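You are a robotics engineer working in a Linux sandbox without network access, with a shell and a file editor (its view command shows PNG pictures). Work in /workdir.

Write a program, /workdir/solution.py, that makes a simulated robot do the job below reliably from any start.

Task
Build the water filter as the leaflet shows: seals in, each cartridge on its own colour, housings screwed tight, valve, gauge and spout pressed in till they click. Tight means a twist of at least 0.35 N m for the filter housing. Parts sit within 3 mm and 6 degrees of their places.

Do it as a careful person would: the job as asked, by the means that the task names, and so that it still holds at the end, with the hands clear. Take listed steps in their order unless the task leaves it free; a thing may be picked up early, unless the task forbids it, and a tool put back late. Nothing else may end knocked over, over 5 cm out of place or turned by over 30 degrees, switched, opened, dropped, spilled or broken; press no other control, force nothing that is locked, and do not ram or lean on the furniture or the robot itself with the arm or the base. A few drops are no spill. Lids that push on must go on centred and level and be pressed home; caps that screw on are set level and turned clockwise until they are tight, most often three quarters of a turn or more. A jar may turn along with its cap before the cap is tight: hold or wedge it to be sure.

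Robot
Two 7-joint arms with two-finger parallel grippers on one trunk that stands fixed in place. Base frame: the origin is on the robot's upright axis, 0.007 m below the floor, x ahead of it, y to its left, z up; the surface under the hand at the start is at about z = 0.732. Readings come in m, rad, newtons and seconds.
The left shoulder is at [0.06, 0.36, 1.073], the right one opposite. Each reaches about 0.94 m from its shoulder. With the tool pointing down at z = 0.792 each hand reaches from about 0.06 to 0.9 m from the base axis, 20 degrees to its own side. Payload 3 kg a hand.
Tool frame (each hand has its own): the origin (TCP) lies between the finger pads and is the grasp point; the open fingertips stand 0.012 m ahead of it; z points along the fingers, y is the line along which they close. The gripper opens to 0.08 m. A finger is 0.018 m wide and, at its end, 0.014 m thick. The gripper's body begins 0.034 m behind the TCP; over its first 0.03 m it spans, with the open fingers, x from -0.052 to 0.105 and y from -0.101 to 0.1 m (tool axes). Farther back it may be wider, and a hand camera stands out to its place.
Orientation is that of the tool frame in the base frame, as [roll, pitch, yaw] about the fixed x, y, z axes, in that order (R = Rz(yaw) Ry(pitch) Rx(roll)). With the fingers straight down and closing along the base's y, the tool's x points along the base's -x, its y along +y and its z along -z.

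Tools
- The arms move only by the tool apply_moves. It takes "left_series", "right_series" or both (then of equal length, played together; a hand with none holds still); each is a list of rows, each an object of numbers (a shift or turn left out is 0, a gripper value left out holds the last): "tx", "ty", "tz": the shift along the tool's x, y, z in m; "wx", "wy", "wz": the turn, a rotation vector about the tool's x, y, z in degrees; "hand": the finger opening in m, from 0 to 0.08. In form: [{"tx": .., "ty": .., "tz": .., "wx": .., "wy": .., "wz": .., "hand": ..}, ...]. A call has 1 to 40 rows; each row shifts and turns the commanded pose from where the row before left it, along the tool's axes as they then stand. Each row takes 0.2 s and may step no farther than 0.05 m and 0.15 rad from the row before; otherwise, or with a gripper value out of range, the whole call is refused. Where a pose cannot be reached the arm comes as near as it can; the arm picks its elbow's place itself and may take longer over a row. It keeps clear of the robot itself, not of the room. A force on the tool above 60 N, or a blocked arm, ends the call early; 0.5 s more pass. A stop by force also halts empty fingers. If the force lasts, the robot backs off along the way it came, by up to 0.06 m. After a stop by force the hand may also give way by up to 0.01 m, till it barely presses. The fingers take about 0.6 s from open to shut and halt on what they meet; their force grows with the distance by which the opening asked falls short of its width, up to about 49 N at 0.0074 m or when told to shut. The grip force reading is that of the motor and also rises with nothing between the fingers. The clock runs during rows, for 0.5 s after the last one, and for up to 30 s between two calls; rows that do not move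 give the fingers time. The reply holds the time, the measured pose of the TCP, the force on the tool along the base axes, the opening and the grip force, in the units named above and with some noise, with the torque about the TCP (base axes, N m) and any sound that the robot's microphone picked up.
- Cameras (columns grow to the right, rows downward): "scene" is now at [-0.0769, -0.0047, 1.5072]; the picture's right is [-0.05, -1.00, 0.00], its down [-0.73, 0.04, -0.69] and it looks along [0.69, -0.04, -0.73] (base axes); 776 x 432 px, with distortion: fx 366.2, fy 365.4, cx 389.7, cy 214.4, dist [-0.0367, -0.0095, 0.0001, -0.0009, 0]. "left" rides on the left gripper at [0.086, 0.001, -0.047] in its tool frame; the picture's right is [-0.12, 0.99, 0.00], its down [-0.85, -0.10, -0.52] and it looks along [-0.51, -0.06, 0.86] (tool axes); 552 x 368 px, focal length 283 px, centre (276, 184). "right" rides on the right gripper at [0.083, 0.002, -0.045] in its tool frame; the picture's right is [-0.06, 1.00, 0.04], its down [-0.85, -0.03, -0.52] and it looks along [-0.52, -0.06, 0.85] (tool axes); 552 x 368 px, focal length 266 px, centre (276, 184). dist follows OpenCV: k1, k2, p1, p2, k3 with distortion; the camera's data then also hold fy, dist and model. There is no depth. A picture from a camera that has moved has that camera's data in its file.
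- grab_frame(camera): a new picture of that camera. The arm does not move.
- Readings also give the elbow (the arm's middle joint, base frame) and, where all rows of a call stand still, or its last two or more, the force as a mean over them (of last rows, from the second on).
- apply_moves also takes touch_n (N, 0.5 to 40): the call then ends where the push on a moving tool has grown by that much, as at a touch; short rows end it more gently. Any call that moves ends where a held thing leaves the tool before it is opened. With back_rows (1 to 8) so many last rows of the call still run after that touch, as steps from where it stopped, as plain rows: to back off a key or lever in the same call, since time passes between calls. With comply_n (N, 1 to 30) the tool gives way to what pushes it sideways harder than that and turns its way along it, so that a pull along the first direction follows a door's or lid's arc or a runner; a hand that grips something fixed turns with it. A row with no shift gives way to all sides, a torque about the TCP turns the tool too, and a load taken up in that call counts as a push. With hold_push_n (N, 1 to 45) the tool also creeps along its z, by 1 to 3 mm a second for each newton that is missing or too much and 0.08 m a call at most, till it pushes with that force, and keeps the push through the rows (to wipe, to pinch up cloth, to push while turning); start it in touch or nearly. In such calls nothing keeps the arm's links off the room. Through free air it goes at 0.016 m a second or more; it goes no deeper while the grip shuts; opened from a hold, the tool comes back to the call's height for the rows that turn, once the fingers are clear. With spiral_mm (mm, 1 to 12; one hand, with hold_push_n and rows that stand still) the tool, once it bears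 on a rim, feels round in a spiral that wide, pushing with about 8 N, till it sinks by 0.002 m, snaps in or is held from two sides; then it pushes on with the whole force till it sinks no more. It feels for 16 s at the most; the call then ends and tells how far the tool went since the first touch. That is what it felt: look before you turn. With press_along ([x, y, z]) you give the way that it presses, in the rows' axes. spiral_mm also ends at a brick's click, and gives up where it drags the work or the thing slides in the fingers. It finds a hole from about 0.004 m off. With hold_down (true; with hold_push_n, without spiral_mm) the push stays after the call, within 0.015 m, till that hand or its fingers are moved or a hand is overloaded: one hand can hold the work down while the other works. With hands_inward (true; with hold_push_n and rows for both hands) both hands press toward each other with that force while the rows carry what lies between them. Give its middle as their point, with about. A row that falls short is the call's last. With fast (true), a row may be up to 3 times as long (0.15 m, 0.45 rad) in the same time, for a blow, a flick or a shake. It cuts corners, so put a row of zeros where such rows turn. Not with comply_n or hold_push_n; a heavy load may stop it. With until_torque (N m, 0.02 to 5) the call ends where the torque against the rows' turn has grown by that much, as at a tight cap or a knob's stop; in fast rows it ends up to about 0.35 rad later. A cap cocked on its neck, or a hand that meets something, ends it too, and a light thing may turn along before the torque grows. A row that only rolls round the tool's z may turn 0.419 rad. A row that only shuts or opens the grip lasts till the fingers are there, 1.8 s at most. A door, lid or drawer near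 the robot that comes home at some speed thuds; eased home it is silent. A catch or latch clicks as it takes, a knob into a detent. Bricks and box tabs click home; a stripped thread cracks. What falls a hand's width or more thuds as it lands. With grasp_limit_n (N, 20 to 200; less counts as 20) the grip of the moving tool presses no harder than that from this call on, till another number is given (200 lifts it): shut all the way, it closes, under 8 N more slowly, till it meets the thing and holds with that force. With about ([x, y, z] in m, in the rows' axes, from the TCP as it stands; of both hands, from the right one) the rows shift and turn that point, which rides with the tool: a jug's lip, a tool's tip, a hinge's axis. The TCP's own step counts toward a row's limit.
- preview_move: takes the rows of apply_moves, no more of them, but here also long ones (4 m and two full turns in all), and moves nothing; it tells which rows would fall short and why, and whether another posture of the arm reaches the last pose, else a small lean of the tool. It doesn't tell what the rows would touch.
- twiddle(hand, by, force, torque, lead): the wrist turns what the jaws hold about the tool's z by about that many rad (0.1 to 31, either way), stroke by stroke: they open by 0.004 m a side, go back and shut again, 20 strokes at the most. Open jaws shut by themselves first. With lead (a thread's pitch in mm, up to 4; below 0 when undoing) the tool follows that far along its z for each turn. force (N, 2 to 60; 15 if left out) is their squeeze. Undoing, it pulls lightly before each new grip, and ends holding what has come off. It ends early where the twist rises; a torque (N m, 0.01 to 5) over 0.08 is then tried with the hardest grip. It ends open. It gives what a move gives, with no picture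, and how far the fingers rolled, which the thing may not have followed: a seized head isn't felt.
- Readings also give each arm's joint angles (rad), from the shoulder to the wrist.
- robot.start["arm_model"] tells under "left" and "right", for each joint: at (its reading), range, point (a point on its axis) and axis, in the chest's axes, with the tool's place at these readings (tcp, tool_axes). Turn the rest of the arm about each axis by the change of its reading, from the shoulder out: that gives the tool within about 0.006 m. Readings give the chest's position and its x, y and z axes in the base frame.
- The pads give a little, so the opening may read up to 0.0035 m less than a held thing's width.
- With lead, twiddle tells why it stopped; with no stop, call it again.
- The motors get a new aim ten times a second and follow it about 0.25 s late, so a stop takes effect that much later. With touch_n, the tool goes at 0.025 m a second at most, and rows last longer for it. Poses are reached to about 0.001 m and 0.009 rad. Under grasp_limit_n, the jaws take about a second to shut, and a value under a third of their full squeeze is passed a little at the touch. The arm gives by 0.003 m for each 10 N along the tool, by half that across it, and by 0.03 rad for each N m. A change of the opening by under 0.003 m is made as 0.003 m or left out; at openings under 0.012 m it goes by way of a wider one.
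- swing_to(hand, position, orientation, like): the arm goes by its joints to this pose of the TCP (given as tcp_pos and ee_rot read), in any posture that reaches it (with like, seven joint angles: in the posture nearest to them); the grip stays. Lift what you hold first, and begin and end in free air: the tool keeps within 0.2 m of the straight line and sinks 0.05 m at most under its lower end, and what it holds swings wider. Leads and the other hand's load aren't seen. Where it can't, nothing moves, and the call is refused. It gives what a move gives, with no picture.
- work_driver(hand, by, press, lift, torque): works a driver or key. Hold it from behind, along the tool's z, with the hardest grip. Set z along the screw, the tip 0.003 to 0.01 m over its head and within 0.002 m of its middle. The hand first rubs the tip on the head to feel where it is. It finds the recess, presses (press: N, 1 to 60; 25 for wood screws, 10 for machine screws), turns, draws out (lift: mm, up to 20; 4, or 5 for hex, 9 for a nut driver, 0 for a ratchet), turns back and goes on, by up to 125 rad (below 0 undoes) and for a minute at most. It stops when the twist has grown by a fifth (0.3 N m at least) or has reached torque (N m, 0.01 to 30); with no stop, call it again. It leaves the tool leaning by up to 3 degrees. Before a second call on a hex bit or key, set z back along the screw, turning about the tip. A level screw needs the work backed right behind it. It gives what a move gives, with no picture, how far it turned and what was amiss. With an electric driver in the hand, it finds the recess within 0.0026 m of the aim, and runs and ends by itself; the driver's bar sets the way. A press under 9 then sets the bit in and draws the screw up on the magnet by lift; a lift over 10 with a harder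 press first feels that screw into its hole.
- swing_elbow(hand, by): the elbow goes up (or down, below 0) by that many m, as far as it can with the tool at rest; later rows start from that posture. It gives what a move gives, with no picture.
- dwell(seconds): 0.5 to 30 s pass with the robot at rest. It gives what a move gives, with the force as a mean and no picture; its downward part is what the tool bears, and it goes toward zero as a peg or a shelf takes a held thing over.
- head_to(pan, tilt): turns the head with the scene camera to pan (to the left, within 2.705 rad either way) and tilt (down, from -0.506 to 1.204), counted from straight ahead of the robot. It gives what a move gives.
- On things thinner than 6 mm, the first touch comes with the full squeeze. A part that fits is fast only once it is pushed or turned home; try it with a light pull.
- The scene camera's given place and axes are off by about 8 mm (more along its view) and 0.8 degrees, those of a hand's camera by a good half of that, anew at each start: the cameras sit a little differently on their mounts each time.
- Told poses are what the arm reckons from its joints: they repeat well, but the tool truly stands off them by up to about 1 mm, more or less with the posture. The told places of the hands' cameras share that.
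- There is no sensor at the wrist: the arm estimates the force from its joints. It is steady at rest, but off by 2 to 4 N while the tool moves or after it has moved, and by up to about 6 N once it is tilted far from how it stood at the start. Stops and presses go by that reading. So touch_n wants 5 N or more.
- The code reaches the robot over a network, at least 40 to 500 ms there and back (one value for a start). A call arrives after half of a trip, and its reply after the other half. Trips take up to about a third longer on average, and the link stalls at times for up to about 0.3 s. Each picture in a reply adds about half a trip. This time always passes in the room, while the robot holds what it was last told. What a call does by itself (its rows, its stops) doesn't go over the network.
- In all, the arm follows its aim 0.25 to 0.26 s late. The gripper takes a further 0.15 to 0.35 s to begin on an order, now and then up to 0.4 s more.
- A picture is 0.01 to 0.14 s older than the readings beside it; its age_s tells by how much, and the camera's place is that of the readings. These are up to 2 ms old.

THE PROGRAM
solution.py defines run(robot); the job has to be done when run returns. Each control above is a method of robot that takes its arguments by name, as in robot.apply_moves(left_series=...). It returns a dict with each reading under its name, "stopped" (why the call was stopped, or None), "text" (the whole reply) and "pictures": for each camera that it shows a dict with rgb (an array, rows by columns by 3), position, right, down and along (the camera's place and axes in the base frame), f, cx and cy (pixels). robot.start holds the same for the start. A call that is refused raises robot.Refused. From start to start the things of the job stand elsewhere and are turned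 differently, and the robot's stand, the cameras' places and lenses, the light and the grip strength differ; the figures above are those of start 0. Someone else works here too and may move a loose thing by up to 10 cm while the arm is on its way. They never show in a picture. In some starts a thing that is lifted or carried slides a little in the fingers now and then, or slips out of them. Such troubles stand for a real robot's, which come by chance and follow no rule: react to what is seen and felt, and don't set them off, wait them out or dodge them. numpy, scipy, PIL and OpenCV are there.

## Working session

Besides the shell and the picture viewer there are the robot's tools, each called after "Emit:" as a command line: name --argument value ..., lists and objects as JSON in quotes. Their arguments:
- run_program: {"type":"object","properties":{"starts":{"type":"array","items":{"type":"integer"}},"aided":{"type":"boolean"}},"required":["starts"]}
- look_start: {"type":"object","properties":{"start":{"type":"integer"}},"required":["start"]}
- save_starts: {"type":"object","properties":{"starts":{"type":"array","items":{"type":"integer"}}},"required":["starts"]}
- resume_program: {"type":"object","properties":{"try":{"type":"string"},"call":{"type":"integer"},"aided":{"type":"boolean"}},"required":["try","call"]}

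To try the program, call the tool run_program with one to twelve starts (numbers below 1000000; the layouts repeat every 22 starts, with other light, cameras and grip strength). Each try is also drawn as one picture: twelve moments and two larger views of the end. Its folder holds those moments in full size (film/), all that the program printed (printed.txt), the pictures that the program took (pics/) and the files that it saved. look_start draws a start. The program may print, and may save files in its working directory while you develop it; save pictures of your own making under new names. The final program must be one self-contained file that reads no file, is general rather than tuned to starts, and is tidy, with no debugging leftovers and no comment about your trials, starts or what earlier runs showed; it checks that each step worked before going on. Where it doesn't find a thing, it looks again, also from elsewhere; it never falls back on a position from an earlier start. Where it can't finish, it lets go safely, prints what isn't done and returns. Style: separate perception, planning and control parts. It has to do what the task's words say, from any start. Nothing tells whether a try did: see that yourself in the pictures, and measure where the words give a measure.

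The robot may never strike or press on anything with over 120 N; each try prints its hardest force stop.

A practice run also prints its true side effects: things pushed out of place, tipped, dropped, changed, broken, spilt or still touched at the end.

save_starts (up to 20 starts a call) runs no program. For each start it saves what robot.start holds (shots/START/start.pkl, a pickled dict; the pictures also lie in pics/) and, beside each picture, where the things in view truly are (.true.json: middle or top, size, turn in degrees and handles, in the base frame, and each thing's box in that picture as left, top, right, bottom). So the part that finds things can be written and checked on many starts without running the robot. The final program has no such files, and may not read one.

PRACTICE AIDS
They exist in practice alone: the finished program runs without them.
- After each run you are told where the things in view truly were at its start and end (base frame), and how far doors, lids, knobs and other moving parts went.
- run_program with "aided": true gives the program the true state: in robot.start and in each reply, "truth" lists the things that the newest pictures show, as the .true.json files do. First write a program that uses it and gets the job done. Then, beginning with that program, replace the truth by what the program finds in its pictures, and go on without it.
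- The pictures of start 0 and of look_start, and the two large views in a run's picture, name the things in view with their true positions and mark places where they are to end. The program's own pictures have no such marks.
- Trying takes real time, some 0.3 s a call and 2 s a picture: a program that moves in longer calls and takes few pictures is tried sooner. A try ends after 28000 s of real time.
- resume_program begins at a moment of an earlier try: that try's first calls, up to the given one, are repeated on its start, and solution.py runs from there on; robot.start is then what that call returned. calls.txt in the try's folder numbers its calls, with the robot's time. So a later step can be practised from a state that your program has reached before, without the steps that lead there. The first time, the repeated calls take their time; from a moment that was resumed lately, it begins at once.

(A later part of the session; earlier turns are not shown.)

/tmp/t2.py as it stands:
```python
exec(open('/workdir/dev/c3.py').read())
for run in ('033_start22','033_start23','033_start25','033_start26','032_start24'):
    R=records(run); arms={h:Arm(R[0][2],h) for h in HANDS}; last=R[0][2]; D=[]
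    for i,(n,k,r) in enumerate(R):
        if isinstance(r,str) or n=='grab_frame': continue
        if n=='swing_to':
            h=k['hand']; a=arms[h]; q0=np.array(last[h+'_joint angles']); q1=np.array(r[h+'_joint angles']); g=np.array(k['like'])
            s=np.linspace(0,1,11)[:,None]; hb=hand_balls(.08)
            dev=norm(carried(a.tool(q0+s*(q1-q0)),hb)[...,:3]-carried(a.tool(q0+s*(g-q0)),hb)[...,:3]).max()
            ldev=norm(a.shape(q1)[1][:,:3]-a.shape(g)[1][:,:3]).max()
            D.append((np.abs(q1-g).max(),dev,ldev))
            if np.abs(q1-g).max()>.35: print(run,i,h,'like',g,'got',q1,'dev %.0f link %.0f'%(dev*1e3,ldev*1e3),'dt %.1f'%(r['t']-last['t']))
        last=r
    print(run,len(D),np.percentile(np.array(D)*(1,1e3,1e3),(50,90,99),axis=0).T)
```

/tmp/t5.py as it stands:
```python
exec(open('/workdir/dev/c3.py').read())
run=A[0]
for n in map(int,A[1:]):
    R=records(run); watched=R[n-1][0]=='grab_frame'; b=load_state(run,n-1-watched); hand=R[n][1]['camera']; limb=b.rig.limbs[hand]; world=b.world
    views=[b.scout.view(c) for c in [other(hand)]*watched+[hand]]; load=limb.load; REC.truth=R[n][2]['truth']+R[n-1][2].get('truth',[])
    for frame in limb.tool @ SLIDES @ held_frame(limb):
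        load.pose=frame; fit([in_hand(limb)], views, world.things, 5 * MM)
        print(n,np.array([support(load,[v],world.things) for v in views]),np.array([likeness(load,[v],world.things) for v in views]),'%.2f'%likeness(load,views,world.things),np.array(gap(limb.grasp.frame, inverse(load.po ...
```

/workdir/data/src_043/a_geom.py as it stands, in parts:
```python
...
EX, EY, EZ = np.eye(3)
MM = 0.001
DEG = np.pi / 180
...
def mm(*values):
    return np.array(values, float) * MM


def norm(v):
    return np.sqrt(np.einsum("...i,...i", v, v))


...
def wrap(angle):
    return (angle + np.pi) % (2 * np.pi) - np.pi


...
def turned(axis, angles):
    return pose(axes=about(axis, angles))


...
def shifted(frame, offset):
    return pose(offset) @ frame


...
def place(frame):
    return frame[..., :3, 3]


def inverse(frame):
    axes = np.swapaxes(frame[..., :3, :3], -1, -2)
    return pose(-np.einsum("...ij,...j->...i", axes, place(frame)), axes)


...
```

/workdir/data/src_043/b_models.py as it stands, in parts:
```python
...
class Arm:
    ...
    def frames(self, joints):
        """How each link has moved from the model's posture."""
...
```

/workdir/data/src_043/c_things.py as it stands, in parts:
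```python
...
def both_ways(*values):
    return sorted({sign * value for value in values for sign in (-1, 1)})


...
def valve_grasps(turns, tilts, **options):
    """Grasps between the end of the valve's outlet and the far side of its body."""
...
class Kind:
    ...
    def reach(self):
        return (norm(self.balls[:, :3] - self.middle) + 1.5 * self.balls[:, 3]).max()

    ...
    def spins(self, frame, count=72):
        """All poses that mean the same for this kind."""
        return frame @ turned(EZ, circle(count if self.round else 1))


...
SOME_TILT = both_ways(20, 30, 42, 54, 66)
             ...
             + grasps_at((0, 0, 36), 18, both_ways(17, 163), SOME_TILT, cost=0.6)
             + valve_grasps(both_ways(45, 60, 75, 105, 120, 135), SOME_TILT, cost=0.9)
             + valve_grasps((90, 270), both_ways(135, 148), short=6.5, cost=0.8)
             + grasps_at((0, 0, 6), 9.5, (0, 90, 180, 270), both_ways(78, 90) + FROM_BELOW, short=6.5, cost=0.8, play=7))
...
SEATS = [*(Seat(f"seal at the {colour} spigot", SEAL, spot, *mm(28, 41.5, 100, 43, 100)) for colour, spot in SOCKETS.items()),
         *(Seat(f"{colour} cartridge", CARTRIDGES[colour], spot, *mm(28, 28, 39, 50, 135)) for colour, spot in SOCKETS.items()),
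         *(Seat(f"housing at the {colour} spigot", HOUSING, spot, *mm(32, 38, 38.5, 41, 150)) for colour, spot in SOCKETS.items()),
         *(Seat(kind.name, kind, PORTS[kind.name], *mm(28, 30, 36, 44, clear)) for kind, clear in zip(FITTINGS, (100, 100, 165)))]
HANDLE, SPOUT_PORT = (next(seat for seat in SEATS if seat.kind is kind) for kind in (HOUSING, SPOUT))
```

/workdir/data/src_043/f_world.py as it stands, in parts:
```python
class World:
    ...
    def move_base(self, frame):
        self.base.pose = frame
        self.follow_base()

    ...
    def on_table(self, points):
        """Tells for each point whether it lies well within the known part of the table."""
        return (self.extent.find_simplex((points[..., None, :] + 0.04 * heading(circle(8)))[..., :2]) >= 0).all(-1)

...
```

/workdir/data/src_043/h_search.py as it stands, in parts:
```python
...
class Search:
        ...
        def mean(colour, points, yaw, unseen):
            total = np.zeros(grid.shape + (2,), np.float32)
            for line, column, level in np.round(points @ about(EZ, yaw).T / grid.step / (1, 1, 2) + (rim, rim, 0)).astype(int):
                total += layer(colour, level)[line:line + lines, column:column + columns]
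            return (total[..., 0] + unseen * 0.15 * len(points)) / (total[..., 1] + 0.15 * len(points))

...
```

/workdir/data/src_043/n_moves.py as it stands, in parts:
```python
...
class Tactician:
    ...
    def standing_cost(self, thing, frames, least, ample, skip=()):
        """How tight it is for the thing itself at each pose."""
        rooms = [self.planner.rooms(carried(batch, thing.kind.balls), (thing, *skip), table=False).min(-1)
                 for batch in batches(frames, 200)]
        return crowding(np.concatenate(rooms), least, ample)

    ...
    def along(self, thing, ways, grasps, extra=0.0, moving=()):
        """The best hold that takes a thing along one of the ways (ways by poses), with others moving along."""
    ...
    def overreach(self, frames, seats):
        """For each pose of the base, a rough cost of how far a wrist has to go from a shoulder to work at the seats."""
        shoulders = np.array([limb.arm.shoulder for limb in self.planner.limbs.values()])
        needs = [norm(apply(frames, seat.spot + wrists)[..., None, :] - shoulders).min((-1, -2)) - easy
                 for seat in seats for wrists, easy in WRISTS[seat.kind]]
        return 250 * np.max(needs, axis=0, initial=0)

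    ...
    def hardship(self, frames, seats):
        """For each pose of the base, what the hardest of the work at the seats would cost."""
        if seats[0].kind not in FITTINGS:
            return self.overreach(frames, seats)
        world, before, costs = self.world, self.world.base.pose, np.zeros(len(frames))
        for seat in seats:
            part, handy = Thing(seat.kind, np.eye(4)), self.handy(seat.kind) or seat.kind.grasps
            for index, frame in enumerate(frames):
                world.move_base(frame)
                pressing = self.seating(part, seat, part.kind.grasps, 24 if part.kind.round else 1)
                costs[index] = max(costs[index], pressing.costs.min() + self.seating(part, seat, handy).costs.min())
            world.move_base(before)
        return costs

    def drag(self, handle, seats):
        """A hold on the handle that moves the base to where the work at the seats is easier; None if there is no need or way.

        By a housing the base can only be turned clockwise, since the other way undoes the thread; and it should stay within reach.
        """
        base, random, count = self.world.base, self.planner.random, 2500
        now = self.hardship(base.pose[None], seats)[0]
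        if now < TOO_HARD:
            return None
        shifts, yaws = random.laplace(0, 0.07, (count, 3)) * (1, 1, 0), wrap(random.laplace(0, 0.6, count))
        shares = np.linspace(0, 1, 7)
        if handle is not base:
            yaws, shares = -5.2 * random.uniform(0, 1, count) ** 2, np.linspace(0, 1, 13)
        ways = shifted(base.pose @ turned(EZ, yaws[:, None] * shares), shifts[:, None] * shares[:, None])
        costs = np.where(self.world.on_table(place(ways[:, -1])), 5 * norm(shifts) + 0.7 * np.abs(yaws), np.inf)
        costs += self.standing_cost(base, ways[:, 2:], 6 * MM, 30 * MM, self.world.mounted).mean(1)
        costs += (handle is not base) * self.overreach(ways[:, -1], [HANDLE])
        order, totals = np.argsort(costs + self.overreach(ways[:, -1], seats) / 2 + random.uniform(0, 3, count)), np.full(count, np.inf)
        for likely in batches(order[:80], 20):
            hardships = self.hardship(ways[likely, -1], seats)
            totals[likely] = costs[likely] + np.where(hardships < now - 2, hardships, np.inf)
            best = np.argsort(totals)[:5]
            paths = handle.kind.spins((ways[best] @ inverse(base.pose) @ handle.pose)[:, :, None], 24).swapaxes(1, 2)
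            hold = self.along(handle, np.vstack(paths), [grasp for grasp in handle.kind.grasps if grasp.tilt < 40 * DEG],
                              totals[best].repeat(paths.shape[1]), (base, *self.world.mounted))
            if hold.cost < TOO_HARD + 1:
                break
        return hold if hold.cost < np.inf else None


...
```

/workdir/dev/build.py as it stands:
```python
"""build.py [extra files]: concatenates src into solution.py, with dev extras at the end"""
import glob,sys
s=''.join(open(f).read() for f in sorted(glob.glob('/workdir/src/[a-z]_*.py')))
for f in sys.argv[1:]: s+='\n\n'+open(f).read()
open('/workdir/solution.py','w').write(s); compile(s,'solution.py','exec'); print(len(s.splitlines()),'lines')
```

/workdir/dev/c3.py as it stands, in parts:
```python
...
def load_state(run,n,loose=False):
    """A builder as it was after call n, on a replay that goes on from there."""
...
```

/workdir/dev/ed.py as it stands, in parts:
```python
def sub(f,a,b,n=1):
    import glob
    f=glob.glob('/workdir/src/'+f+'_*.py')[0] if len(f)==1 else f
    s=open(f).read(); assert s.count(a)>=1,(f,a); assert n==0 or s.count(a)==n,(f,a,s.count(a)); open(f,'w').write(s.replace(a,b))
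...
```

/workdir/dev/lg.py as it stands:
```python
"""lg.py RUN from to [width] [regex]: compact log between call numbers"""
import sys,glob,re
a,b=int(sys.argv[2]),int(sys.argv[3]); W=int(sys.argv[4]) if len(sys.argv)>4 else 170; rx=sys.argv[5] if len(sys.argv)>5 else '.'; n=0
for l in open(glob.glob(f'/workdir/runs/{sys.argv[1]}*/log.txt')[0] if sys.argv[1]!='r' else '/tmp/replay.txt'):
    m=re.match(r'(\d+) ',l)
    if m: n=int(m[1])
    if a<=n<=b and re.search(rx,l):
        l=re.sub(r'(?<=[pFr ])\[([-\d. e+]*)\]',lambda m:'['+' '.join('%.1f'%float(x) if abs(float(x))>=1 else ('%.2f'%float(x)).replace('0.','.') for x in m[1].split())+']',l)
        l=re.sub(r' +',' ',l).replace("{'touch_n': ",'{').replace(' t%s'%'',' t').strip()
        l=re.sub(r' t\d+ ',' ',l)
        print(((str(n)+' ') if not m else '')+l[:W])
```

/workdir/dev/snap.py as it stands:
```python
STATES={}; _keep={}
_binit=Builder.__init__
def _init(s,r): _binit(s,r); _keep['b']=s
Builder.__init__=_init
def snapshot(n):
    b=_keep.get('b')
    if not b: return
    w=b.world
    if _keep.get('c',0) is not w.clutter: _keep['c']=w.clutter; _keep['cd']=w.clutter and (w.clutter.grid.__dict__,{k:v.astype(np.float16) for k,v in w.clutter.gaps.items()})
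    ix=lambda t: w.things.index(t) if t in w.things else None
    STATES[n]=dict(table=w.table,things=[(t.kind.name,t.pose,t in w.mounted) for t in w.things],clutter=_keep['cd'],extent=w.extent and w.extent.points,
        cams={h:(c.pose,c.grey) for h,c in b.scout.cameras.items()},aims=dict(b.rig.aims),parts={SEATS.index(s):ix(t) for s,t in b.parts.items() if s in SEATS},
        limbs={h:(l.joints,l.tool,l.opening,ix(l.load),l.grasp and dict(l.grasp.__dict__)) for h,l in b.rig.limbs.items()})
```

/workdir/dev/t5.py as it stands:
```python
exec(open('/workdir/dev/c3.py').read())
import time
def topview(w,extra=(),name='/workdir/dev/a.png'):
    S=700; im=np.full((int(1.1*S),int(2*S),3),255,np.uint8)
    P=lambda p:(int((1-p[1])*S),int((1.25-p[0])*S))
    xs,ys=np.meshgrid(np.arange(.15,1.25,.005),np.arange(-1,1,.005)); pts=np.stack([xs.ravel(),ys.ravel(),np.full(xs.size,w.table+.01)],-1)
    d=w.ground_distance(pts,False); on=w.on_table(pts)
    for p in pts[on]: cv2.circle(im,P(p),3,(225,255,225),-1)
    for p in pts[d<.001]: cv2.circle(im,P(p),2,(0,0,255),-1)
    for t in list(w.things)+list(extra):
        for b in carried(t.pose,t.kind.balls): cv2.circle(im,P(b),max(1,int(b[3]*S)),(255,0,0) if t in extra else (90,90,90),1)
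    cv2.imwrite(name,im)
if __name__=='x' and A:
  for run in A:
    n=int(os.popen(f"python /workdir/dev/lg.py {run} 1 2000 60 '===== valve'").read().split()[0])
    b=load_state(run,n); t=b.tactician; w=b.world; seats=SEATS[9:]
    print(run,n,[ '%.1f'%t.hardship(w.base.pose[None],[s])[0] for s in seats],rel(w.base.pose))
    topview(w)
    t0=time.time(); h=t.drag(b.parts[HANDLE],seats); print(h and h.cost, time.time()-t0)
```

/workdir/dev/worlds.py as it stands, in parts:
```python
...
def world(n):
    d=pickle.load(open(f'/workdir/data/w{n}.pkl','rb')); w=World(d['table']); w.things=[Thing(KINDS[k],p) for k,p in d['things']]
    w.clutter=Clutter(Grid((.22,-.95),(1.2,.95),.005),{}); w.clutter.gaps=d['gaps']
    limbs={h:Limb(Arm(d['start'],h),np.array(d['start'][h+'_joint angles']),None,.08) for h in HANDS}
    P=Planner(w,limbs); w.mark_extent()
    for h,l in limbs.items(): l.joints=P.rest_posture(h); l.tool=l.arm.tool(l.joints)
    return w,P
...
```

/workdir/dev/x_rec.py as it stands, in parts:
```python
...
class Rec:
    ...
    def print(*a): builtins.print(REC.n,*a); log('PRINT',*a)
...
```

View /workdir/dev/a.png

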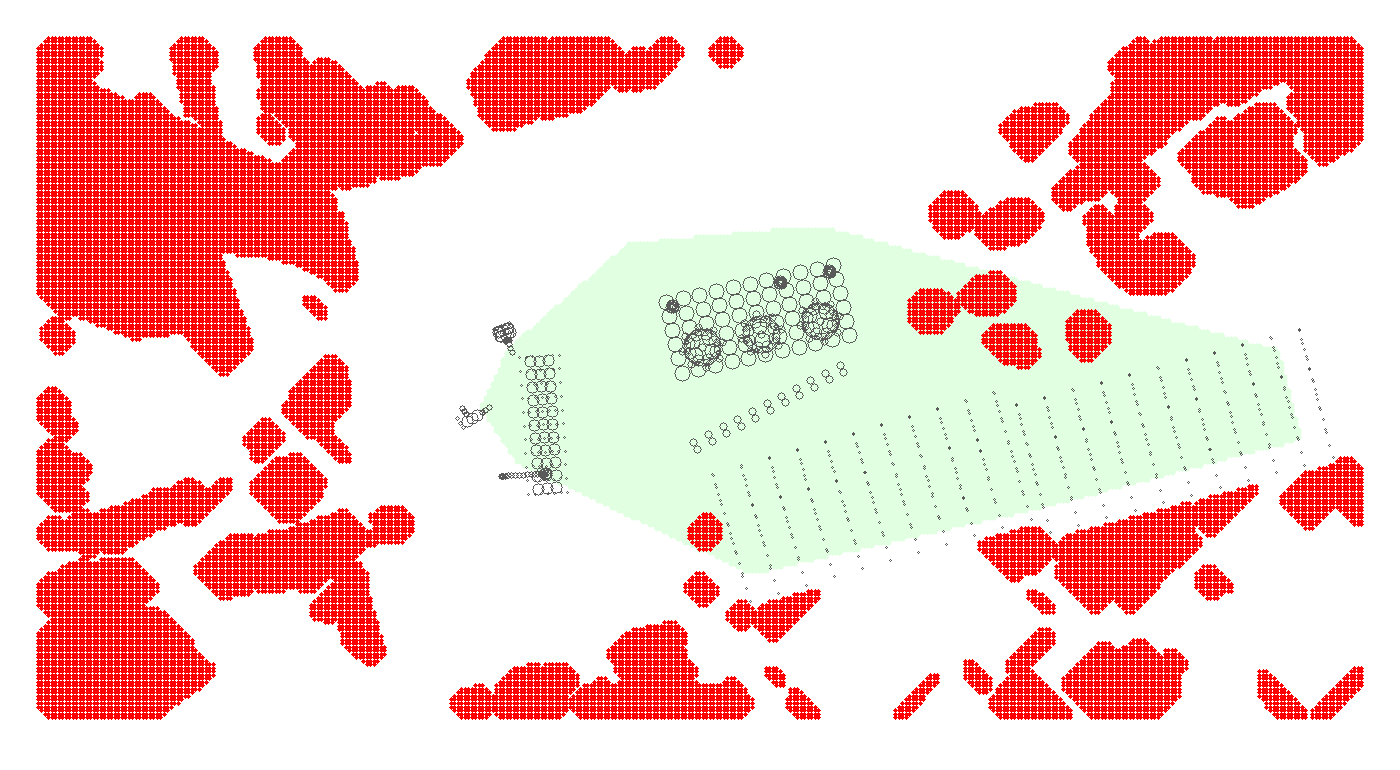

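```bash
cd /workdir && export OMP_NUM_THREADS=1 && cat > dev/t6.py <<'EOF'
import sys; B=sys.argv[1:]; sys.argv=sys.argv[:1]
exec(open('/workdir/dev/t5.py').read())
run=B[0]
n=int(os.popen(f"python /workdir/dev/lg.py {run} 1 2000 60 '===== valve'").read().split()[0])
b=load_state(run,n); self=t=b.tactician; w=b.world; seats=SEATS[9:]; handle=b.parts[HANDLE]
base, random, count = self.world.base, self.planner.random, 2500
shifts, yaws = random.laplace(0, 0.07, (count, 3)) * (1, 1, 0), wrap(random.laplace(0, 0.6, count))
yaws, shares = -5.2 * random.uniform(0, 1, count) ** 2, np.linspace(0, 1, 13)
ways = shifted(base.pose @ turned(EZ, yaws[:, None] * shares), shifts[:, None] * shares[:, None])
costs = np.where(self.world.on_table(place(ways[:, -1])), 5 * norm(shifts) + 0.7 * np.abs(yaws), np.inf)
print('on table',np.isfinite(costs).sum())
costs += self.standing_cost(base, ways[:, 2:], 6 * MM, 30 * MM, self.world.mounted).mean(1)
print('free',np.isfinite(costs).sum())
o=self.overreach(ways[:, -1], [HANDLE]); o2=self.overreach(ways[:, -1], seats)
order=np.argsort(costs+o+o2/2)
for i in order[:14]:
    t0=time.time()
    paths = handle.kind.spins((ways[[i]] @ inverse(base.pose) @ handle.pose)[:, :, None], 24).swapaxes(1, 2)
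    hold = self.along(handle, np.vstack(paths), [grasp for grasp in handle.kind.grasps if grasp.tilt < 40 * DEG],0.0,(base, *self.world.mounted))
    print(shifts[i]*1e3,'%.0f'%(yaws[i]/DEG),'c %.1f o %.1f o2 %.1f'%(costs[i],o[i],o2[i]),'hold %.1f'%hold.cost,['%.1f'%self.hardship(ways[[i],-1],[s])[0] for s in seats],'%.0f'%(time.time()-t0),flush=True)
EOF
python dev/t6.py 043_start101; python dev/lg.py 043_start97 1 2000 200 '===== valve'
```

```text
on table 2241
free 350
[ 14.5  206.75   0.  ] -69 c 2.3 o 0.6 o2 35.2 hold 0.3 ['inf', '8.3', 'inf'] 17
[ -1.58 213.92   0.  ] -62 c 2.4 o 0.0 o2 36.9 hold 0.3 ['inf', '7.2', '5.4'] 17
[ -5.43 151.98   0.  ] -53 c 3.0 o 0.0 o2 35.8 hold 0.3 ['inf', '6.9', 'inf'] 18
[-69.21 134.35   0.  ] -0 c 2.1 o 0.0 o2 38.7 hold 0.2 ['inf', 'inf', '1.7'] 20
[  9.45 212.73   0.  ] -60 c 2.1 o 0.0 o2 40.1 hold 0.3 ['inf', '13.4', 'inf'] 20
[ -4.28 142.23  -0.  ] -44 c 2.5 o 0.5 o2 40.8 hold 0.3 ['inf', 'inf', 'inf'] 20
[-49.25 122.65   0.  ] -1 c 1.3 o 0.0 o2 44.7 hold 0.2 ['inf', 'inf', '1.6'] 19
[ 32.76 231.38   0.  ] -88 c 2.7 o 4.7 o2 35.2 hold 0.5 ['5.5', '3.1', 'inf'] 19
[-30.6  145.09  -0.  ] -7 c 1.2 o 0.0 o2 47.8 hold 0.2 ['inf', 'inf', '1.0'] 19
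[  1.72 -66.05   0.  ] -0 c 1.9 o 0.0 o2 47.0 hold 0.2 ['inf', 'inf', '9.6'] 17
[  1.89 -60.71  -0.  ] -1 c 1.8 o 0.0 o2 47.3 hold 0.2 ['inf', 'inf', '9.8'] 17
[-9.29  3.64 -0.  ] -0 c 1.1 o 0.0 o2 48.9 hold 0.2 ['inf', 'inf', 'inf'] 16
[  2.51 -47.47   0.  ] -2 c 1.6 o 0.0 o2 47.8 hold 0.2 ['inf', 'inf', '10.4'] 18
[-9.05 -2.67  0.  ] -1 c 1.4 o 0.0 o2 48.3 hold 0.2 ['inf', 'inf', 'inf'] 18
462 ===== valve
```

```bash
cd /workdir && python dev/lg.py 043_start97 462 500 230; python dev/lg.py 043_start107 1 2000 200 '===== valve'; cat src/h_search.py | grep -n "class Clutter" -A32; grep -n "def clutter" -A28 src/h_search.py
```

```text
462 pic left
462 refresh base moved [1.8 .01 .00] 0.7deg sup 0.60 like 0.70 TE [1.4 -1.4 1.9] yaw 99.0 tilt 0
462 refresh housing moved [1.4 -.47 -3.2] 1.2deg sup 0.49 like 0.95 [86.5 22.4 28.8] r[.95 -.09 -60.2] TE [1.4 -.39 4.4] yaw -64.0 tilt 0
462 ===== valve
463 r grip 66 p[754.5 -237.4 918.8] F[-3.3 -2.5 3.5] T[ 0.1 -0.06 -0.72] w66.7
464 l swing p[589.3 323.2 1189.1] F[-1.2 -.10 1.3] T[0.16 0.03 0.04] w65.8 q[ 0.18 -0.16 0.03 2. -0.44 1.25 -1.84]
465 l swing p[300.1 500.4 1170.6] F[-.10 -.80 .80] T[0.15 0.28 0.24] w65.8 q[-0.04 -0.98 -0.33 2.57 -0.27 1.53 -1.41]
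466 r swing p[760.5 -212.4 1100.6] F[-1.4 -3.6 -.40] T[ 0.49 0.25 -0.44] w66.7 q[-0.11 0.7 0.18 1.09 0.67 1.59 1.04]
467 r swing p[690.8 -168.8 942.2] F[.10 -1.2 -.70] T[-0.01 -0.06 -0.01] w66.7 q[ 0.1 0.48 0.21 1.76 -0.13 0.92 -1.1 ]
468 pic right
468 refresh base moved [.62 -1.8 .00] 0.7deg sup 0.70 like 0.87 TE [.80 .34 1.9] yaw 99.0 tilt 0
469 r rows5 {8.0} p[691.5 -171.0 881.9] F[-1.5 1.2 1.3] T[-0.27 -0.11 -0.08] w66.7
470 r grip 0 p[691.7 -171.2 882.0] F[-1.9 -1.0 6.1] T[0.52 0.39 0.52] w56.8
471 r rows28 p[795.8 -160.9 882.0] F[-7.2 -1.0 .10] T[-0.03 -0.21 -0.04] w56.8
472 r grip 66 p[795.8 -160.9 882.1] F[-1.2 1.0 -.50] T[-0.15 -0.04 -0.01] w65.8
473 r rows2 p[795.8 -160.8 942.8] F[-.80 1.5 -1.2] T[-0.29 -0.1 -0.14] w65.8
474 r swing p[794.3 -215.8 980.8] F[-1.1 .40 1.3] T[ 0.08 0.25 -0.18] w65.8 q[ 0.16 0.68 -0.08 1.35 0.56 1.1 0.41]
475 r swing p[764.2 -276.9 865.7] F[-1.7 .00 3.6] T[-0.12 0.23 -0.35] w65.8 q[-0.06 0.77 0.02 1.54 0.97 1.03 -0.4 ]
476 pic right
477 r swing p[788.6 -157.6 1098.0] F[-.80 1.1 2.4] T[-0.26 0.2 -0.13] w65.8 q[ 0.2 0.55 0.04 1.28 0.22 1.11 -1.56]
478 r swing p[784.0 -49.8 946.0] F[.60 .20 -1.4] T[-0.49 0.05 0.06] w65.8 q[ 0.53 0.93 -0.04 1.02 -0.48 1.2 -2.74]
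479 pic right
480 r swing p[811.4 -230.8 966.7] F[-1.5 2.3 .00] T[-0.2 0.08 -0.24] w65.8 q[ 0.17 0.68 -0.05 1.41 0.33 0.89 -2.32]
481 pic right
482 r swing p[593.9 -433.2 1167.9] F[-.20 .70 -1.1] T[-0.28 0.09 -0.02] w65.8 q[-0.01 -0.13 -0.15 2. 0.09 1.19 -1.94]
483 r swing p[299.8 -499.0 1170.6] F[1.2 .20 -.30] T[-0.05 0.05 0.01] w65.8 q[-0.25 -0.94 -0.19 2.58 -0.15 1.49 -1.55]
484 l swing p[682.4 271.6 1150.2] F[-.70 -.20 .80] T[ 0.1 0.18 -0.14] w65.8 q[ 0.1 0.11 0.02 1.78 0.07 1.09 -1.99]
485 l swing p[817.4 -36.4 852.9] F[.30 -.40 1.7] T[-0.02 0.07 -0.13] w65.8 q[ 0.14 1.21 0.49 0.98 0.35 0.64 -2.54]
486 pic left
487 l swing p[808.2 -166.1 1101.7] F[.50 -2.0 1.1] T[0.11 0.02 0.15] w65.8 q[ 0.4 1. 0.43 0.86 -1.03 0.46 -3.33]
488 l swing p[703.7 -208.8 881.1] F[-.40 -.20 1.1] T[ 0.26 -0.01 0.04] w65.8 q[ 0.6 1.08 0.27 1.07 -1.19 0.66 -3.31]
489 pic left
490 l swing p[757.1 -158.0 975.0] F[-1.0 -.90 1.0] T[0.34 0.07 0.16] w65.8 q[ 0.57 1. 0.24 0.95 -0.85 0.82 -2.11]
491 pic left
491 stroke -4.30 of -4.30 right tilt 0 w58 cost 0.7
492 r grip 66 p[300.5 -499.7 1170.5] F[-1.8 1.7 -.90] T[-0.33 -0.07 -0.07] w65.8
493 l swing p[673.6 309.0 1230.9] F[-.10 -1.9 1.2] T[0.26 0.26 0.14] w65.8 q[ 0.23 0.01 -0.01 1.76 -0.56 1.18 -1.76]
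494 l swing p[299.9 499.3 1170.4] F[-1.7 -.70 1.0] T[0.04 0.11 0.02] w65.8 q[-0.04 -0.98 -0.33 2.57 -0.27 1.53 -1.41]
495 r swing p[604.1 -420.6 1176.2] F[-.80 .20 -.20] T[-0.24 -0.09 0. ] w65.8 q[ 0.01 -0.05 -0.09 1.86 -0.08 1.33 -2.22]
496 r swing p[795.5 -160.9 941.7] F[.40 -.20 -.80] T[-0.23 0.11 -0.09] w65.8 q[ 0.27 0.83 -0.01 1.15 0.01 1.16 -2.92]
497 pic right
497 refresh base moved [.39 -.66 .00] 0.1deg sup 0.69 like 0.86 TE [-.16 .86 1.9] yaw -43.0 tilt 0
498 l swing p[635.2 315.2 1162.1] F[-.70 -1.5 .60] T[0.24 0.2 0.1 ] w65.8 q[ 0.11 0.01 -0.1 1.85 0.25 1.24 -1.62]
499 l swing p[792.4 21.3 892.2] F[-.10 -1.0 .30] T[ 0.11 0.17 -0.13] w65.8 q[ 0.2 0.99 0.17 1.14 0.76 0.95 -1.82]
500 r rows5 {8.0} p[796.4 -161.7 882.1] F[-1.8 .00 .70] T[-0.09 -0.13 0. ] w65.8
448 ===== valve
590 ===== valve
223:class Clutter:
224-    """Upright blocks of given heights over cells of a grid."""
225-
226-    def __init__(self, grid, blocks):
227-        self.grid = grid
228-        self.gaps = {height: ndimage.distance_transform_edt(~cells) * grid.step - 8 * MM
229-                     for height, cells in blocks.items() if cells.any()}
230-
231-    def distance(self, points, height):
232-        cells = self.grid.cells(points)
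233-        return np.min([np.maximum(gaps[cells], height - top) for top, gaps in self.gaps.items()], axis=0, initial=np.inf)
207:    def clutter(self):
208-        """Where something stands that has no model."""
209-        grid = Grid(self.low, self.high, 5 * MM)
210-        shares = []
211-        for colour in ("table", "paper"):
212-            values, seen = map(np.array, zip(*self.layers(grid, colour, self.world.table + 0.03, alone=True)))
213-            shares.append(((values * seen).sum(0) + 0.2 * (colour == "table")) / (seen.sum(0) + 0.2))
214-        taken, points = shares[0] < 0.55, grid.points(self.world.table + 0.015)
215-        for thing in self.world.things:
216-            taken &= thing.kind.distance(apply(inverse(thing.pose), points)) > 0.014
217-        taken = ndimage.binary_opening(ndimage.binary_closing(taken, iterations=2), iterations=3)
218-        wide = ndimage.binary_opening(taken, iterations=13)
219-        tall = ndimage.binary_opening(taken & (shares[1] > 0.3), iterations=7)
220-        return Clutter(grid, {0.04: taken & ~wide, 0.14: tall})
221-
222-
223-class Clutter:
224-    """Upright blocks of given heights over cells of a grid."""
225-
226-    def __init__(self, grid, blocks):
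227-        self.grid = grid
228-        self.gaps = {height: ndimage.distance_transform_edt(~cells) * grid.step - 8 * MM
229-                     for height, cells in blocks.items() if cells.any()}
230-
231-    def distance(self, points, height):
232-        cells = self.grid.cells(points)
233-        return np.min([np.maximum(gaps[cells], height - top) for top, gaps in self.gaps.items()], axis=0, initial=np.inf)
```

```bash
cd /workdir && export OMP_NUM_THREADS=1 && cat dev/ed.py && cat > /tmp/e.py <<'EOF'
exec(open('/workdir/dev/ed.py').read())
sub('n','''        By a housing the base can only be turned clockwise, since the other way undoes the thread; and it should stay within reach.
        """
        base, random, count = self.world.base, self.planner.random, 2500
''','''        By a housing the base can be lifted over low things, but only turned clockwise, since the other way undoes the thread.
        """
        base, random, count = self.world.base, self.planner.random, 4000
''')
sub('n','''        shares = np.linspace(0, 1, 7)
        if handle is not base:
            yaws, shares = -5.2 * random.uniform(0, 1, count) ** 2, np.linspace(0, 1, 13)
        ways = shifted(base.pose @ turned(EZ, yaws[:, None] * shares), shifts[:, None] * shares[:, None])
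        costs = np.where(self.world.on_table(place(ways[:, -1])), 5 * norm(shifts) + 0.7 * np.abs(yaws), np.inf)
        costs += self.standing_cost(base, ways[:, 2:], 6 * MM, 30 * MM, self.world.mounted).mean(1)
''','''        lifts, steps = np.zeros(count), 6
        if handle is not base:
            yaws, lifts, steps = -5.2 * random.uniform(0, 1, count) ** 2, random.choice(mm(0, 0, 0, 28, 52), count), 12
        shares, aloft = np.pad(np.linspace(0, 1, steps + 1), 1, "edge"), np.pad(np.ones(steps + 1), 1)
        ways = shifted(base.pose @ turned(EZ, yaws[:, None] * shares), shifts[:, None] * shares[:, None])
        ways[..., 2, 3] += lifts[:, None] * aloft
        costs = np.where(self.world.on_table(place(ways[:, -1])), 5 * norm(shifts) + 0.7 * np.abs(yaws) + 80 * lifts, np.inf)
        costs += self.standing_cost(base, ways[:, 3:], 6 * MM, 30 * MM, self.world.mounted).mean(1)
''')
EOF
python /tmp/e.py; python dev/build.py dev/x_rec.py; sed -i 's/rel(end),.hard/rel(end),"lift %.0f"%((h.tools[2]-h.tools[1])[2,3]*1e3),'"'"'hard/' dev/t2.py; cat dev/t2.py; (python dev/t2.py 043_start101 042_start85 > /tmp/o1.txt &  python dev/t2.py 043_start97 043_start107 043_start108 >/tmp/o2.txt; wait; cat /tmp/o1.txt /tmp/o2.txt)
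```

```text
def sub(f,a,b,n=1):
    import glob
    f=glob.glob('/workdir/src/'+f+'_*.py')[0] if len(f)==1 else f
    s=open(f).read(); assert s.count(a)>=1,(f,a); assert n==0 or s.count(a)==n,(f,a,s.count(a)); open(f,'w').write(s.replace(a,b))
def cut(f,a,b,new):
    """replaces from the start of a up to the start of b"""
    import glob
    f=glob.glob('/workdir/src/'+f+'_*.py')[0] if len(f)==1 else f
    s=open(f).read(); assert s.count(a)==1,(f,a,s.count(a)); i=s.index(a); j=s.index(b,i+1) if b else len(s); open(f,'w').write(s[:i]+new+s[j:])
2896 lines
exec(open('/workdir/dev/c3.py').read())
import time
for run in A:
    n=int(os.popen(f"python /workdir/dev/lg.py {run} 1 2000 60 '===== valve'").read().split()[0])
    b=load_state(run,n); t=b.tactician; w=b.world; seats=SEATS[9:]
    print(run,n,'now %.1f'%t.hardship(w.base.pose[None],seats)[0],rel(w.base.pose))
    for k in range(2):
        t0=time.time(); h=t.drag(b.parts[HANDLE],seats)
        if not h: print('  none'); break
        end=h.tools[-2]@inverse(h.tools[1])@w.base.pose
        print('  ',h.hand,'cost %.1f tilt %.0f'%(h.cost,h.grasp.tilt/DEG),rel(end),"lift %.0f"%((h.tools[2]-h.tools[1])[2,3]*1e3),'hard %.1f over %.1f'%(t.hardship(end[None],seats)[0],t.overreach(end[None],[HANDLE])[0]),'%.0fs'%(time.time()-t0))
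Still running in the background as job /tmp/bash_jobs.1000/dae42e4197e4 (pid 11717).
```

```bash
cat /tmp/o1.txt /tmp/o2.txt; ps aux | grep t2.py | head; free -m
```

```text
043_start97 462 now inf [ 712.58 -165.59  730.8 ] r[-0.    0.03 99.92]
   right cost 6.0 tilt 0 [ 796.82 -240.23  730.8 ] r[  -0.03   -0.01 -104.61] lift 0 hard 1.9 over 0.4 103s
   left cost 5.8 tilt 20 [ 667.14 -208.61  730.8 ] r[-0.01  0.03 81.32] lift 0 hard 4.5 over 0.0 102s
043_start107 448 now inf [764.75 -77.06 719.8 ] r[ -0.02  -0.01 118.02]
   right cost 8.9 tilt 0 [ 775.45 -114.63  719.8 ] r[   0.02   -0.01 -125.79] lift 0 hard 3.5 over 1.3 340s
   right cost 9.5 tilt 10 [740.74  58.87 719.8 ] r[   0.02   -0.01 -115.12] lift 0 hard 4.0 over 0.6 348s
043_start108 487 now 1.8 [ 740.98 -295.15  724.5 ] r[   0.03    0.02 -114.21]
  none
agent    12057  0.0  0.0   4320  2640 ?        S    20:35   0:00 grep t2.py
               total        used        free      shared  buff/cache   available
Mem:            3984         682        3120          13         418        3301
Swap:              0           0           0
```

```bash
cat /tmp/o1.txt
```

```text
043_start101 535 now inf [793.89 -82.75 733.7 ] r[  0.     0.01 102.51]
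   right cost 11.2 tilt 0 [720.67   7.96 733.7 ] r[ -0.01   0.   -65.37] lift 28 hard 5.4 over 0.0 318s
   left cost 12.9 tilt 20 [737.17  83.01 733.7 ] r[ -0.     0.   -18.52] lift 52 hard 5.9 over 0.0 329s
042_start85 513 now inf [762.37 -72.75 719.8 ] r[ -0.01   0.02 114.13]
   right cost 9.8 tilt 0 [753.32 -75.41 719.8 ] r[  -0.01   -0.02 -113.05] lift 28 hard 4.1 over 0.2 336s
   right cost 6.0 tilt 10 [743.76  50.87 719.8 ] r[-0.02  0.01 41.47] lift 0 hard 3.8 over 0.0 327s
```

```bash
cd /workdir && cat > /tmp/e.py <<'EOF'
exec(open('/workdir/dev/ed.py').read())
sub('n','''            for index, frame in enumerate(frames):
                world.move_base(frame)
''','''            for index in np.nonzero(costs < np.inf)[0]:
                world.move_base(frames[index])
''')
EOF
python /tmp/e.py; python dev/lg.py 043_start107 515 560 200 'PRINT|=====|in_seat|relocate|pick|left the|heard|stroke|refresh valve|grip'; echo; python dev/lg.py 043_start108 487 547 200 'PRINT|=====|in_seat|relocate|pick|left the|heard|stroke|refresh valve|grip'; grep -h "hardest press" runs/043*/log.txt | head
```

```text
517 l grip 41 p[477.6 275.3 734.3] F[1.0 .90 1.1] T[-0.1 0.06 -0.02] w41.0
526 relocate valve moved [1.6 .87 .00] 1.0deg TE [-1.8 -.67 -2.0] yaw -63.0 tilt 90
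526 pick ['right tilt 66 w33 cost 6.2', None]
527 r grip 47 p[300.0 -500.2 1159.8] F[-.40 -.20 1.1] T[ 0.05 0.12 -0.08] w47.0
531 refresh valve moved [-3.3 -1.2 .00] 1.2deg sup 0.59 like 0.87 TE [1.6 .56 -2.0] yaw -63.0 tilt 90
533 r grip 0 p[476.7 274.4 736.2] F[-.90 2.2 2.7] T[-0.34 0.07 -0.09] w32.1
548 r grip 41 p[666.1 -148.4 789.3] F[2.2 -1.3 2.9] T[-0.29 0.14 0.28] w41.0
552 refresh valve moved [.20 -.06 -1.8] 1.2deg sup 0.67 like 0.77 [-114.8 -43.3 28.1] r[.70 1.4 -149.9] TE [-.29 -.68 .56] yaw -151.0 tilt 0
552 stroke 0.47 of 2.62 right tilt 30 w30 cost 8.9
553 r grip 38 p[636.8 -172.3 882.6] F[.40 -.10 .30] T[-0.05 0.1 -0.1 ] w38.1
558 r grip 0 p[663.6 -138.0 785.7] F[-.70 .80 1.7] T[-0.14 0.3 0.2 ] w17.5
558 PRINT valve: the valve is not properly between the fingers
559 r grip 38 p[664.9 -138.3 786.2] F[1.8 .70 1.6] T[-0.18 0.23 0.2 ] w37.5

487 ===== valve
496 relocate valve moved [.33 -.17 .00] 1.2deg TE [-.81 -.65 -1.5] yaw -56.0 tilt 90
496 pick ['right tilt 105 w33 cost 1.1', 'right tilt 105 w33 cost 10.5']
497 r grip 47 p[498.4 -33.7 866.1] F[-.20 -1.1 -.40] T[0.12 0.11 0.01] w47.3
500 refresh valve moved [-.98 -.56 .00] 0.2deg sup 0.69 like 0.89 TE [.16 -.09 -1.5] yaw -56.0 tilt 90
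502 r grip 0 p[479.0 -52.5 739.9] F[-1.5 -.70 2.1] T[0.16 0.07 0.21] w32.0
508 r grip 41 p[619.8 -108.8 739.0] F[-.20 .60 1.7] T[-0.03 0.16 -0.03] w40.8
516 relocate valve moved [.24 .88 .00] 0.1deg TE [-.59 .43 -1.5] yaw 8.0 tilt 90
516 pick ['right tilt 66 w33 cost 5.5', None]
517 r grip 47 p[646.7 -49.6 853.8] F[-2.3 .30 1.3] T[0.05 0.08 0.17] w46.9
519 refresh valve moved [.21 -1.5 .00] 0.6deg sup 0.62 like 0.91 TE [-.80 1.9 -1.5] yaw 8.0 tilt 90
521 r grip 0 p[620.4 -109.1 740.2] F[-.10 -1.9 1.4] T[0.31 0.2 0.05] w32.0
534 r grip 41 p[737.9 -170.1 794.6] F[.20 -1.3 4.5] T[ 0.6 0.29 -0.02] w41.1
539 refresh valve moved [.06 .08 -1.2] 0.9deg sup 0.68 like 0.88 [-114.5 -43.9 28.7] r[-1.2 -.13 149.4] TE [-.06 .84 .15] yaw 37.0 tilt 0
539 stroke -1.04 of -2.61 right tilt 30 w30 cost 4.9
540 r grip 38 p[740.0 -160.9 892.5] F[-.10 .40 2.0] T[ 0.02 0.3 -0.06] w38.1
545 r grip 0 p[741.9 -173.4 792.1] F[2.3 4.6 2.8] T[0.24 0.3 0.34] w17.0
545 PRINT valve: the valve is not properly between the fingers
546 r grip 38 p[741.9 -173.3 792.1] F[.70 -.70 .70] T[0.12 0.33 0.32] w37.7
```

```bash
cd /workdir && cat > /tmp/e.py <<'EOF'
exec(open('/workdir/dev/ed.py').read())
sub('c','''             + valve_grasps(both_ways(45, 60, 75, 105, 120, 135), SOME_TILT, cost=0.9)
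''','''             + valve_grasps(both_ways(60, 75, 105, 120), SOME_TILT, cost=0.9) + valve_grasps(both_ways(48, 132), SOME_TILT, cost=3)
''')
EOF
python /tmp/e.py; python dev/build.py dev/x_rec.py; for r in runs/043*; do echo $r; python dev/lg.py $(basename $r) 1 2000 170 '===== (valve|gauge|spout)|heard|stroke .* of [^4]*w|spiral' | grep -v 'of -4.30' | grep -v 'of 1.57' | cut -c1-150 | head -24; done 2>&1 | head -120
```

```text
2896 lines
runs/043_start101
535 ===== valve
636 ===== valve
686 ===== valve
737 ===== valve
790 ===== valve
840 ===== valve
898 ===== valve
948 ===== valve
runs/043_start105
503 ===== valve
563 stroke -1.59 of -1.59 left tilt 30 w18 cost 2.3
589 l rows1 p[625.4 298.0 792.2] F[.00 3.0 20.3] T[0.03 0.22 0.13] w17.0 ['heard: snap']
596 ===== gauge
649 stroke 0.96 of 0.96 right tilt 30 w34 cost 2.1
663 stroke 0.01 of 0.01 left tilt 20 w34 cost 0.4
673 l rows1 p[632.5 225.7 792.2] F[.40 3.6 1.2] T[-0.1 0.25 -0.15] w33.3 ['heard: snap']
680 ===== spout
718 stroke 0.01 of 0.01 left tilt 0 w9 cost 0.3
734 l rows1 p[647.5 68.1 882.9] F[.10 1.7 26.6] T[-0.04 0.53 -0.04] w9.0 ['heard: snap']
runs/043_start106
433 ===== valve
479 stroke 1.04 of 2.60 right tilt 20 w18 cost 6.3
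495 stroke 1.15 of 1.53 right tilt 30 w30 cost 5.8
519 stroke -0.03 of -0.03 right tilt 20 w33 cost 1.1
527 r rows1 p[350.5 178.3 781.2] F[.40 -.30 10.8] T[-0.44 -0.07 -0.15] w32.5 ['heard: snap']
533 ===== gauge
564 stroke 1.05 of 1.05 right tilt 30 w34 cost 2.9
579 stroke 0.02 of 0.02 right tilt 30 w34 cost 0.4
591 r rows1 p[423.8 148.5 781.2] F[-.80 3.7 27.7] T[-0.21 -0.22 -0.22] w33.0 ['heard: snap']
597 ===== spout
632 stroke -0.01 of -0.01 right tilt 0 w9 cost 0.2
640 r rows1 p[569.8 86.9 871.8] F[.90 2.1 7.5] T[-0.2 0.12 -0.04] w9.0 ['heard: snap']
runs/043_start107
448 ===== valve
552 stroke 0.47 of 2.62 right tilt 30 w30 cost 8.9
590 ===== valve
593 stroke 0.80 of 2.00 right tilt 20 w18 cost 7.1
616 stroke 0.93 of 0.93 right tilt 20 w33 cost 4.9
628 stroke 0.08 of 0.08 right tilt 20 w34 cost 1.5
638 r rows1 p[652.9 -146.3 783.9] F[1.7 2.0 15.4] T[-0.18 0.14 0.04] w32.7 ['heard: snap']
644 ===== gauge
707 stroke 1.11 of 1.11 right tilt 30 w34 cost 2.6
719 stroke -0.02 of -0.02 right tilt 30 w34 cost 0.3
731 r rows1 p[733.0 -145.8 784.5] F[-1.2 -1.4 22.3] T[-0.23 0.23 0.08] w33.2 ['heard: snap']
737 ===== spout
774 stroke -0.01 of -0.01 right tilt 30 w9 cost 0.5
784 r rows1 p[890.7 -146.9 876.1] F[-.50 .00 12.5] T[0.05 0.11 0.06] w8.4 ['heard: snap']
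runs/043_start108
432 r rows3 {'hold_push_n': 8, 'spiral_mm': 3.0} p[725.8 -380.6 883.3] F[-4.5 -1.6 6.9] T[0.35 0.59 0.04] w55.8 ['the right tool went since the first 
487 ===== valve
539 stroke -1.04 of -2.61 right tilt 30 w30 cost 4.9
578 ===== valve
617 l rows1 p[743.8 -163.3 789.3] F[-.60 -.20 13.5] T[0.34 0.34 0.04] w32.0 ['heard: snap']
623 ===== gauge
650 stroke 0.59 of 2.11 right tilt 20 w34 cost 5.0
664 stroke 0.60 of 1.50 right tilt 20 w34 cost 4.4
677 stroke 0.89 of 0.89 right tilt 30 w34 cost 2.0
690 stroke 0.01 of 0.01 right tilt 20 w34 cost 0.3
705 r rows1 p[717.8 -238.9 788.8] F[2.7 -1.7 37.8] T[-0.08 0.91 -0.03] w33.3 ['heard: snap']
712 ===== spout
756 stroke -0.01 of -0.01 right tilt 0 w9 cost 0.5
766 r rows1 p[653.6 -382.8 880.2] F[3.6 -.50 18.1] T[0.02 0.38 0.13] w8.8 ['heard: snap']
runs/043_start89
442 ===== valve
493 stroke 1.44 of 2.62 right tilt 20 w18 cost 5.1
505 stroke 1.21 of 1.21 right tilt 20 w33 cost 3.2
528 r rows1 p[420.4 18.5 781.1] F[-.80 .70 22.7] T[0.23 0.14 0.11] w32.4 ['heard: snap']
534 ===== gauge
599 stroke 0.62 of 0.62 right tilt 20 w34 cost 0.7
611 stroke 0.00 of 0.00 right tilt 20 w34 cost 0.3
625 r rows1 p[499.2 29.1 781.1] F[-3.1 -.30 41.0] T[0.08 0.42 0.12] w33.3 ['heard: snap']
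631 ===== spout
675 stroke 0.01 of 0.01 right tilt 0 w9 cost 0.2
689 r rows1 p[657.0 48.8 872.4] F[-.40 1.1 27.2] T[0.14 0.19 0.03] w9.0 ['heard: snap']
runs/043_start92
516 ===== valve
579 stroke -1.57 of -2.09 left tilt 30 w18 cost 3.1
595 stroke -0.52 of -0.52 left tilt 30 w18 cost 1.1
616 l rows1 p[616.0 -38.3 796.5] F[.60 .20 2.2] T[-0.16 0.21 0.2 ] w16.6 ['heard: snap']
623 ===== gauge
654 stroke 0.69 of 1.73 right tilt 20 w34 cost 4.7
681 stroke -0.00 of -0.00 left tilt 20 w34 cost 0.4
689 l rows1 p[617.3 -116.7 796.8] F[.10 1.0 2.7] T[-0.08 0.04 0.13] w33.1 ['heard: snap']
696 ===== spout
734 stroke -0.01 of -0.01 right tilt 0 w9 cost 0.2
741 r rows1 p[620.0 -275.0 887.3] F[.40 -3.4 5.3] T[0.19 0.09 0. ] w9.1 ['heard: snap']
runs/043_start97
462 ===== valve
575 stroke 1.61 of 2.92 right tilt 20 w18 cost 4.3
590 stroke 1.30 of 1.30 right tilt 30 w34 cost 2.5
603 stroke -0.05 of -0.05 right tilt 30 w33 cost 0.6
614 r rows1 p[661.6 -125.0 795.6] F[-1.0 -4.3 22.8] T[-0.16 0.4 -0.03] w32.1 ['heard: snap']
620 ===== gauge
682 stroke 1.09 of 1.09 right tilt 30 w34 cost 2.1
694 stroke 0.02 of 0.02 right tilt 20 w34 cost 0.3
705 r rows1 p[719.7 -180.2 795.9] F[-.90 -.20 19.6] T[-0.26 0.37 -0.12] w33.2 ['heard: snap']
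712 ===== spout
756 stroke -0.01 of -0.01 right tilt 0 w9 cost 0.1
767 r rows1 p[834.2 -288.3 886.8] F[3.7 1.2 15.9] T[-0.24 0.23 -0.13] w9.0 ['heard: snap']
```

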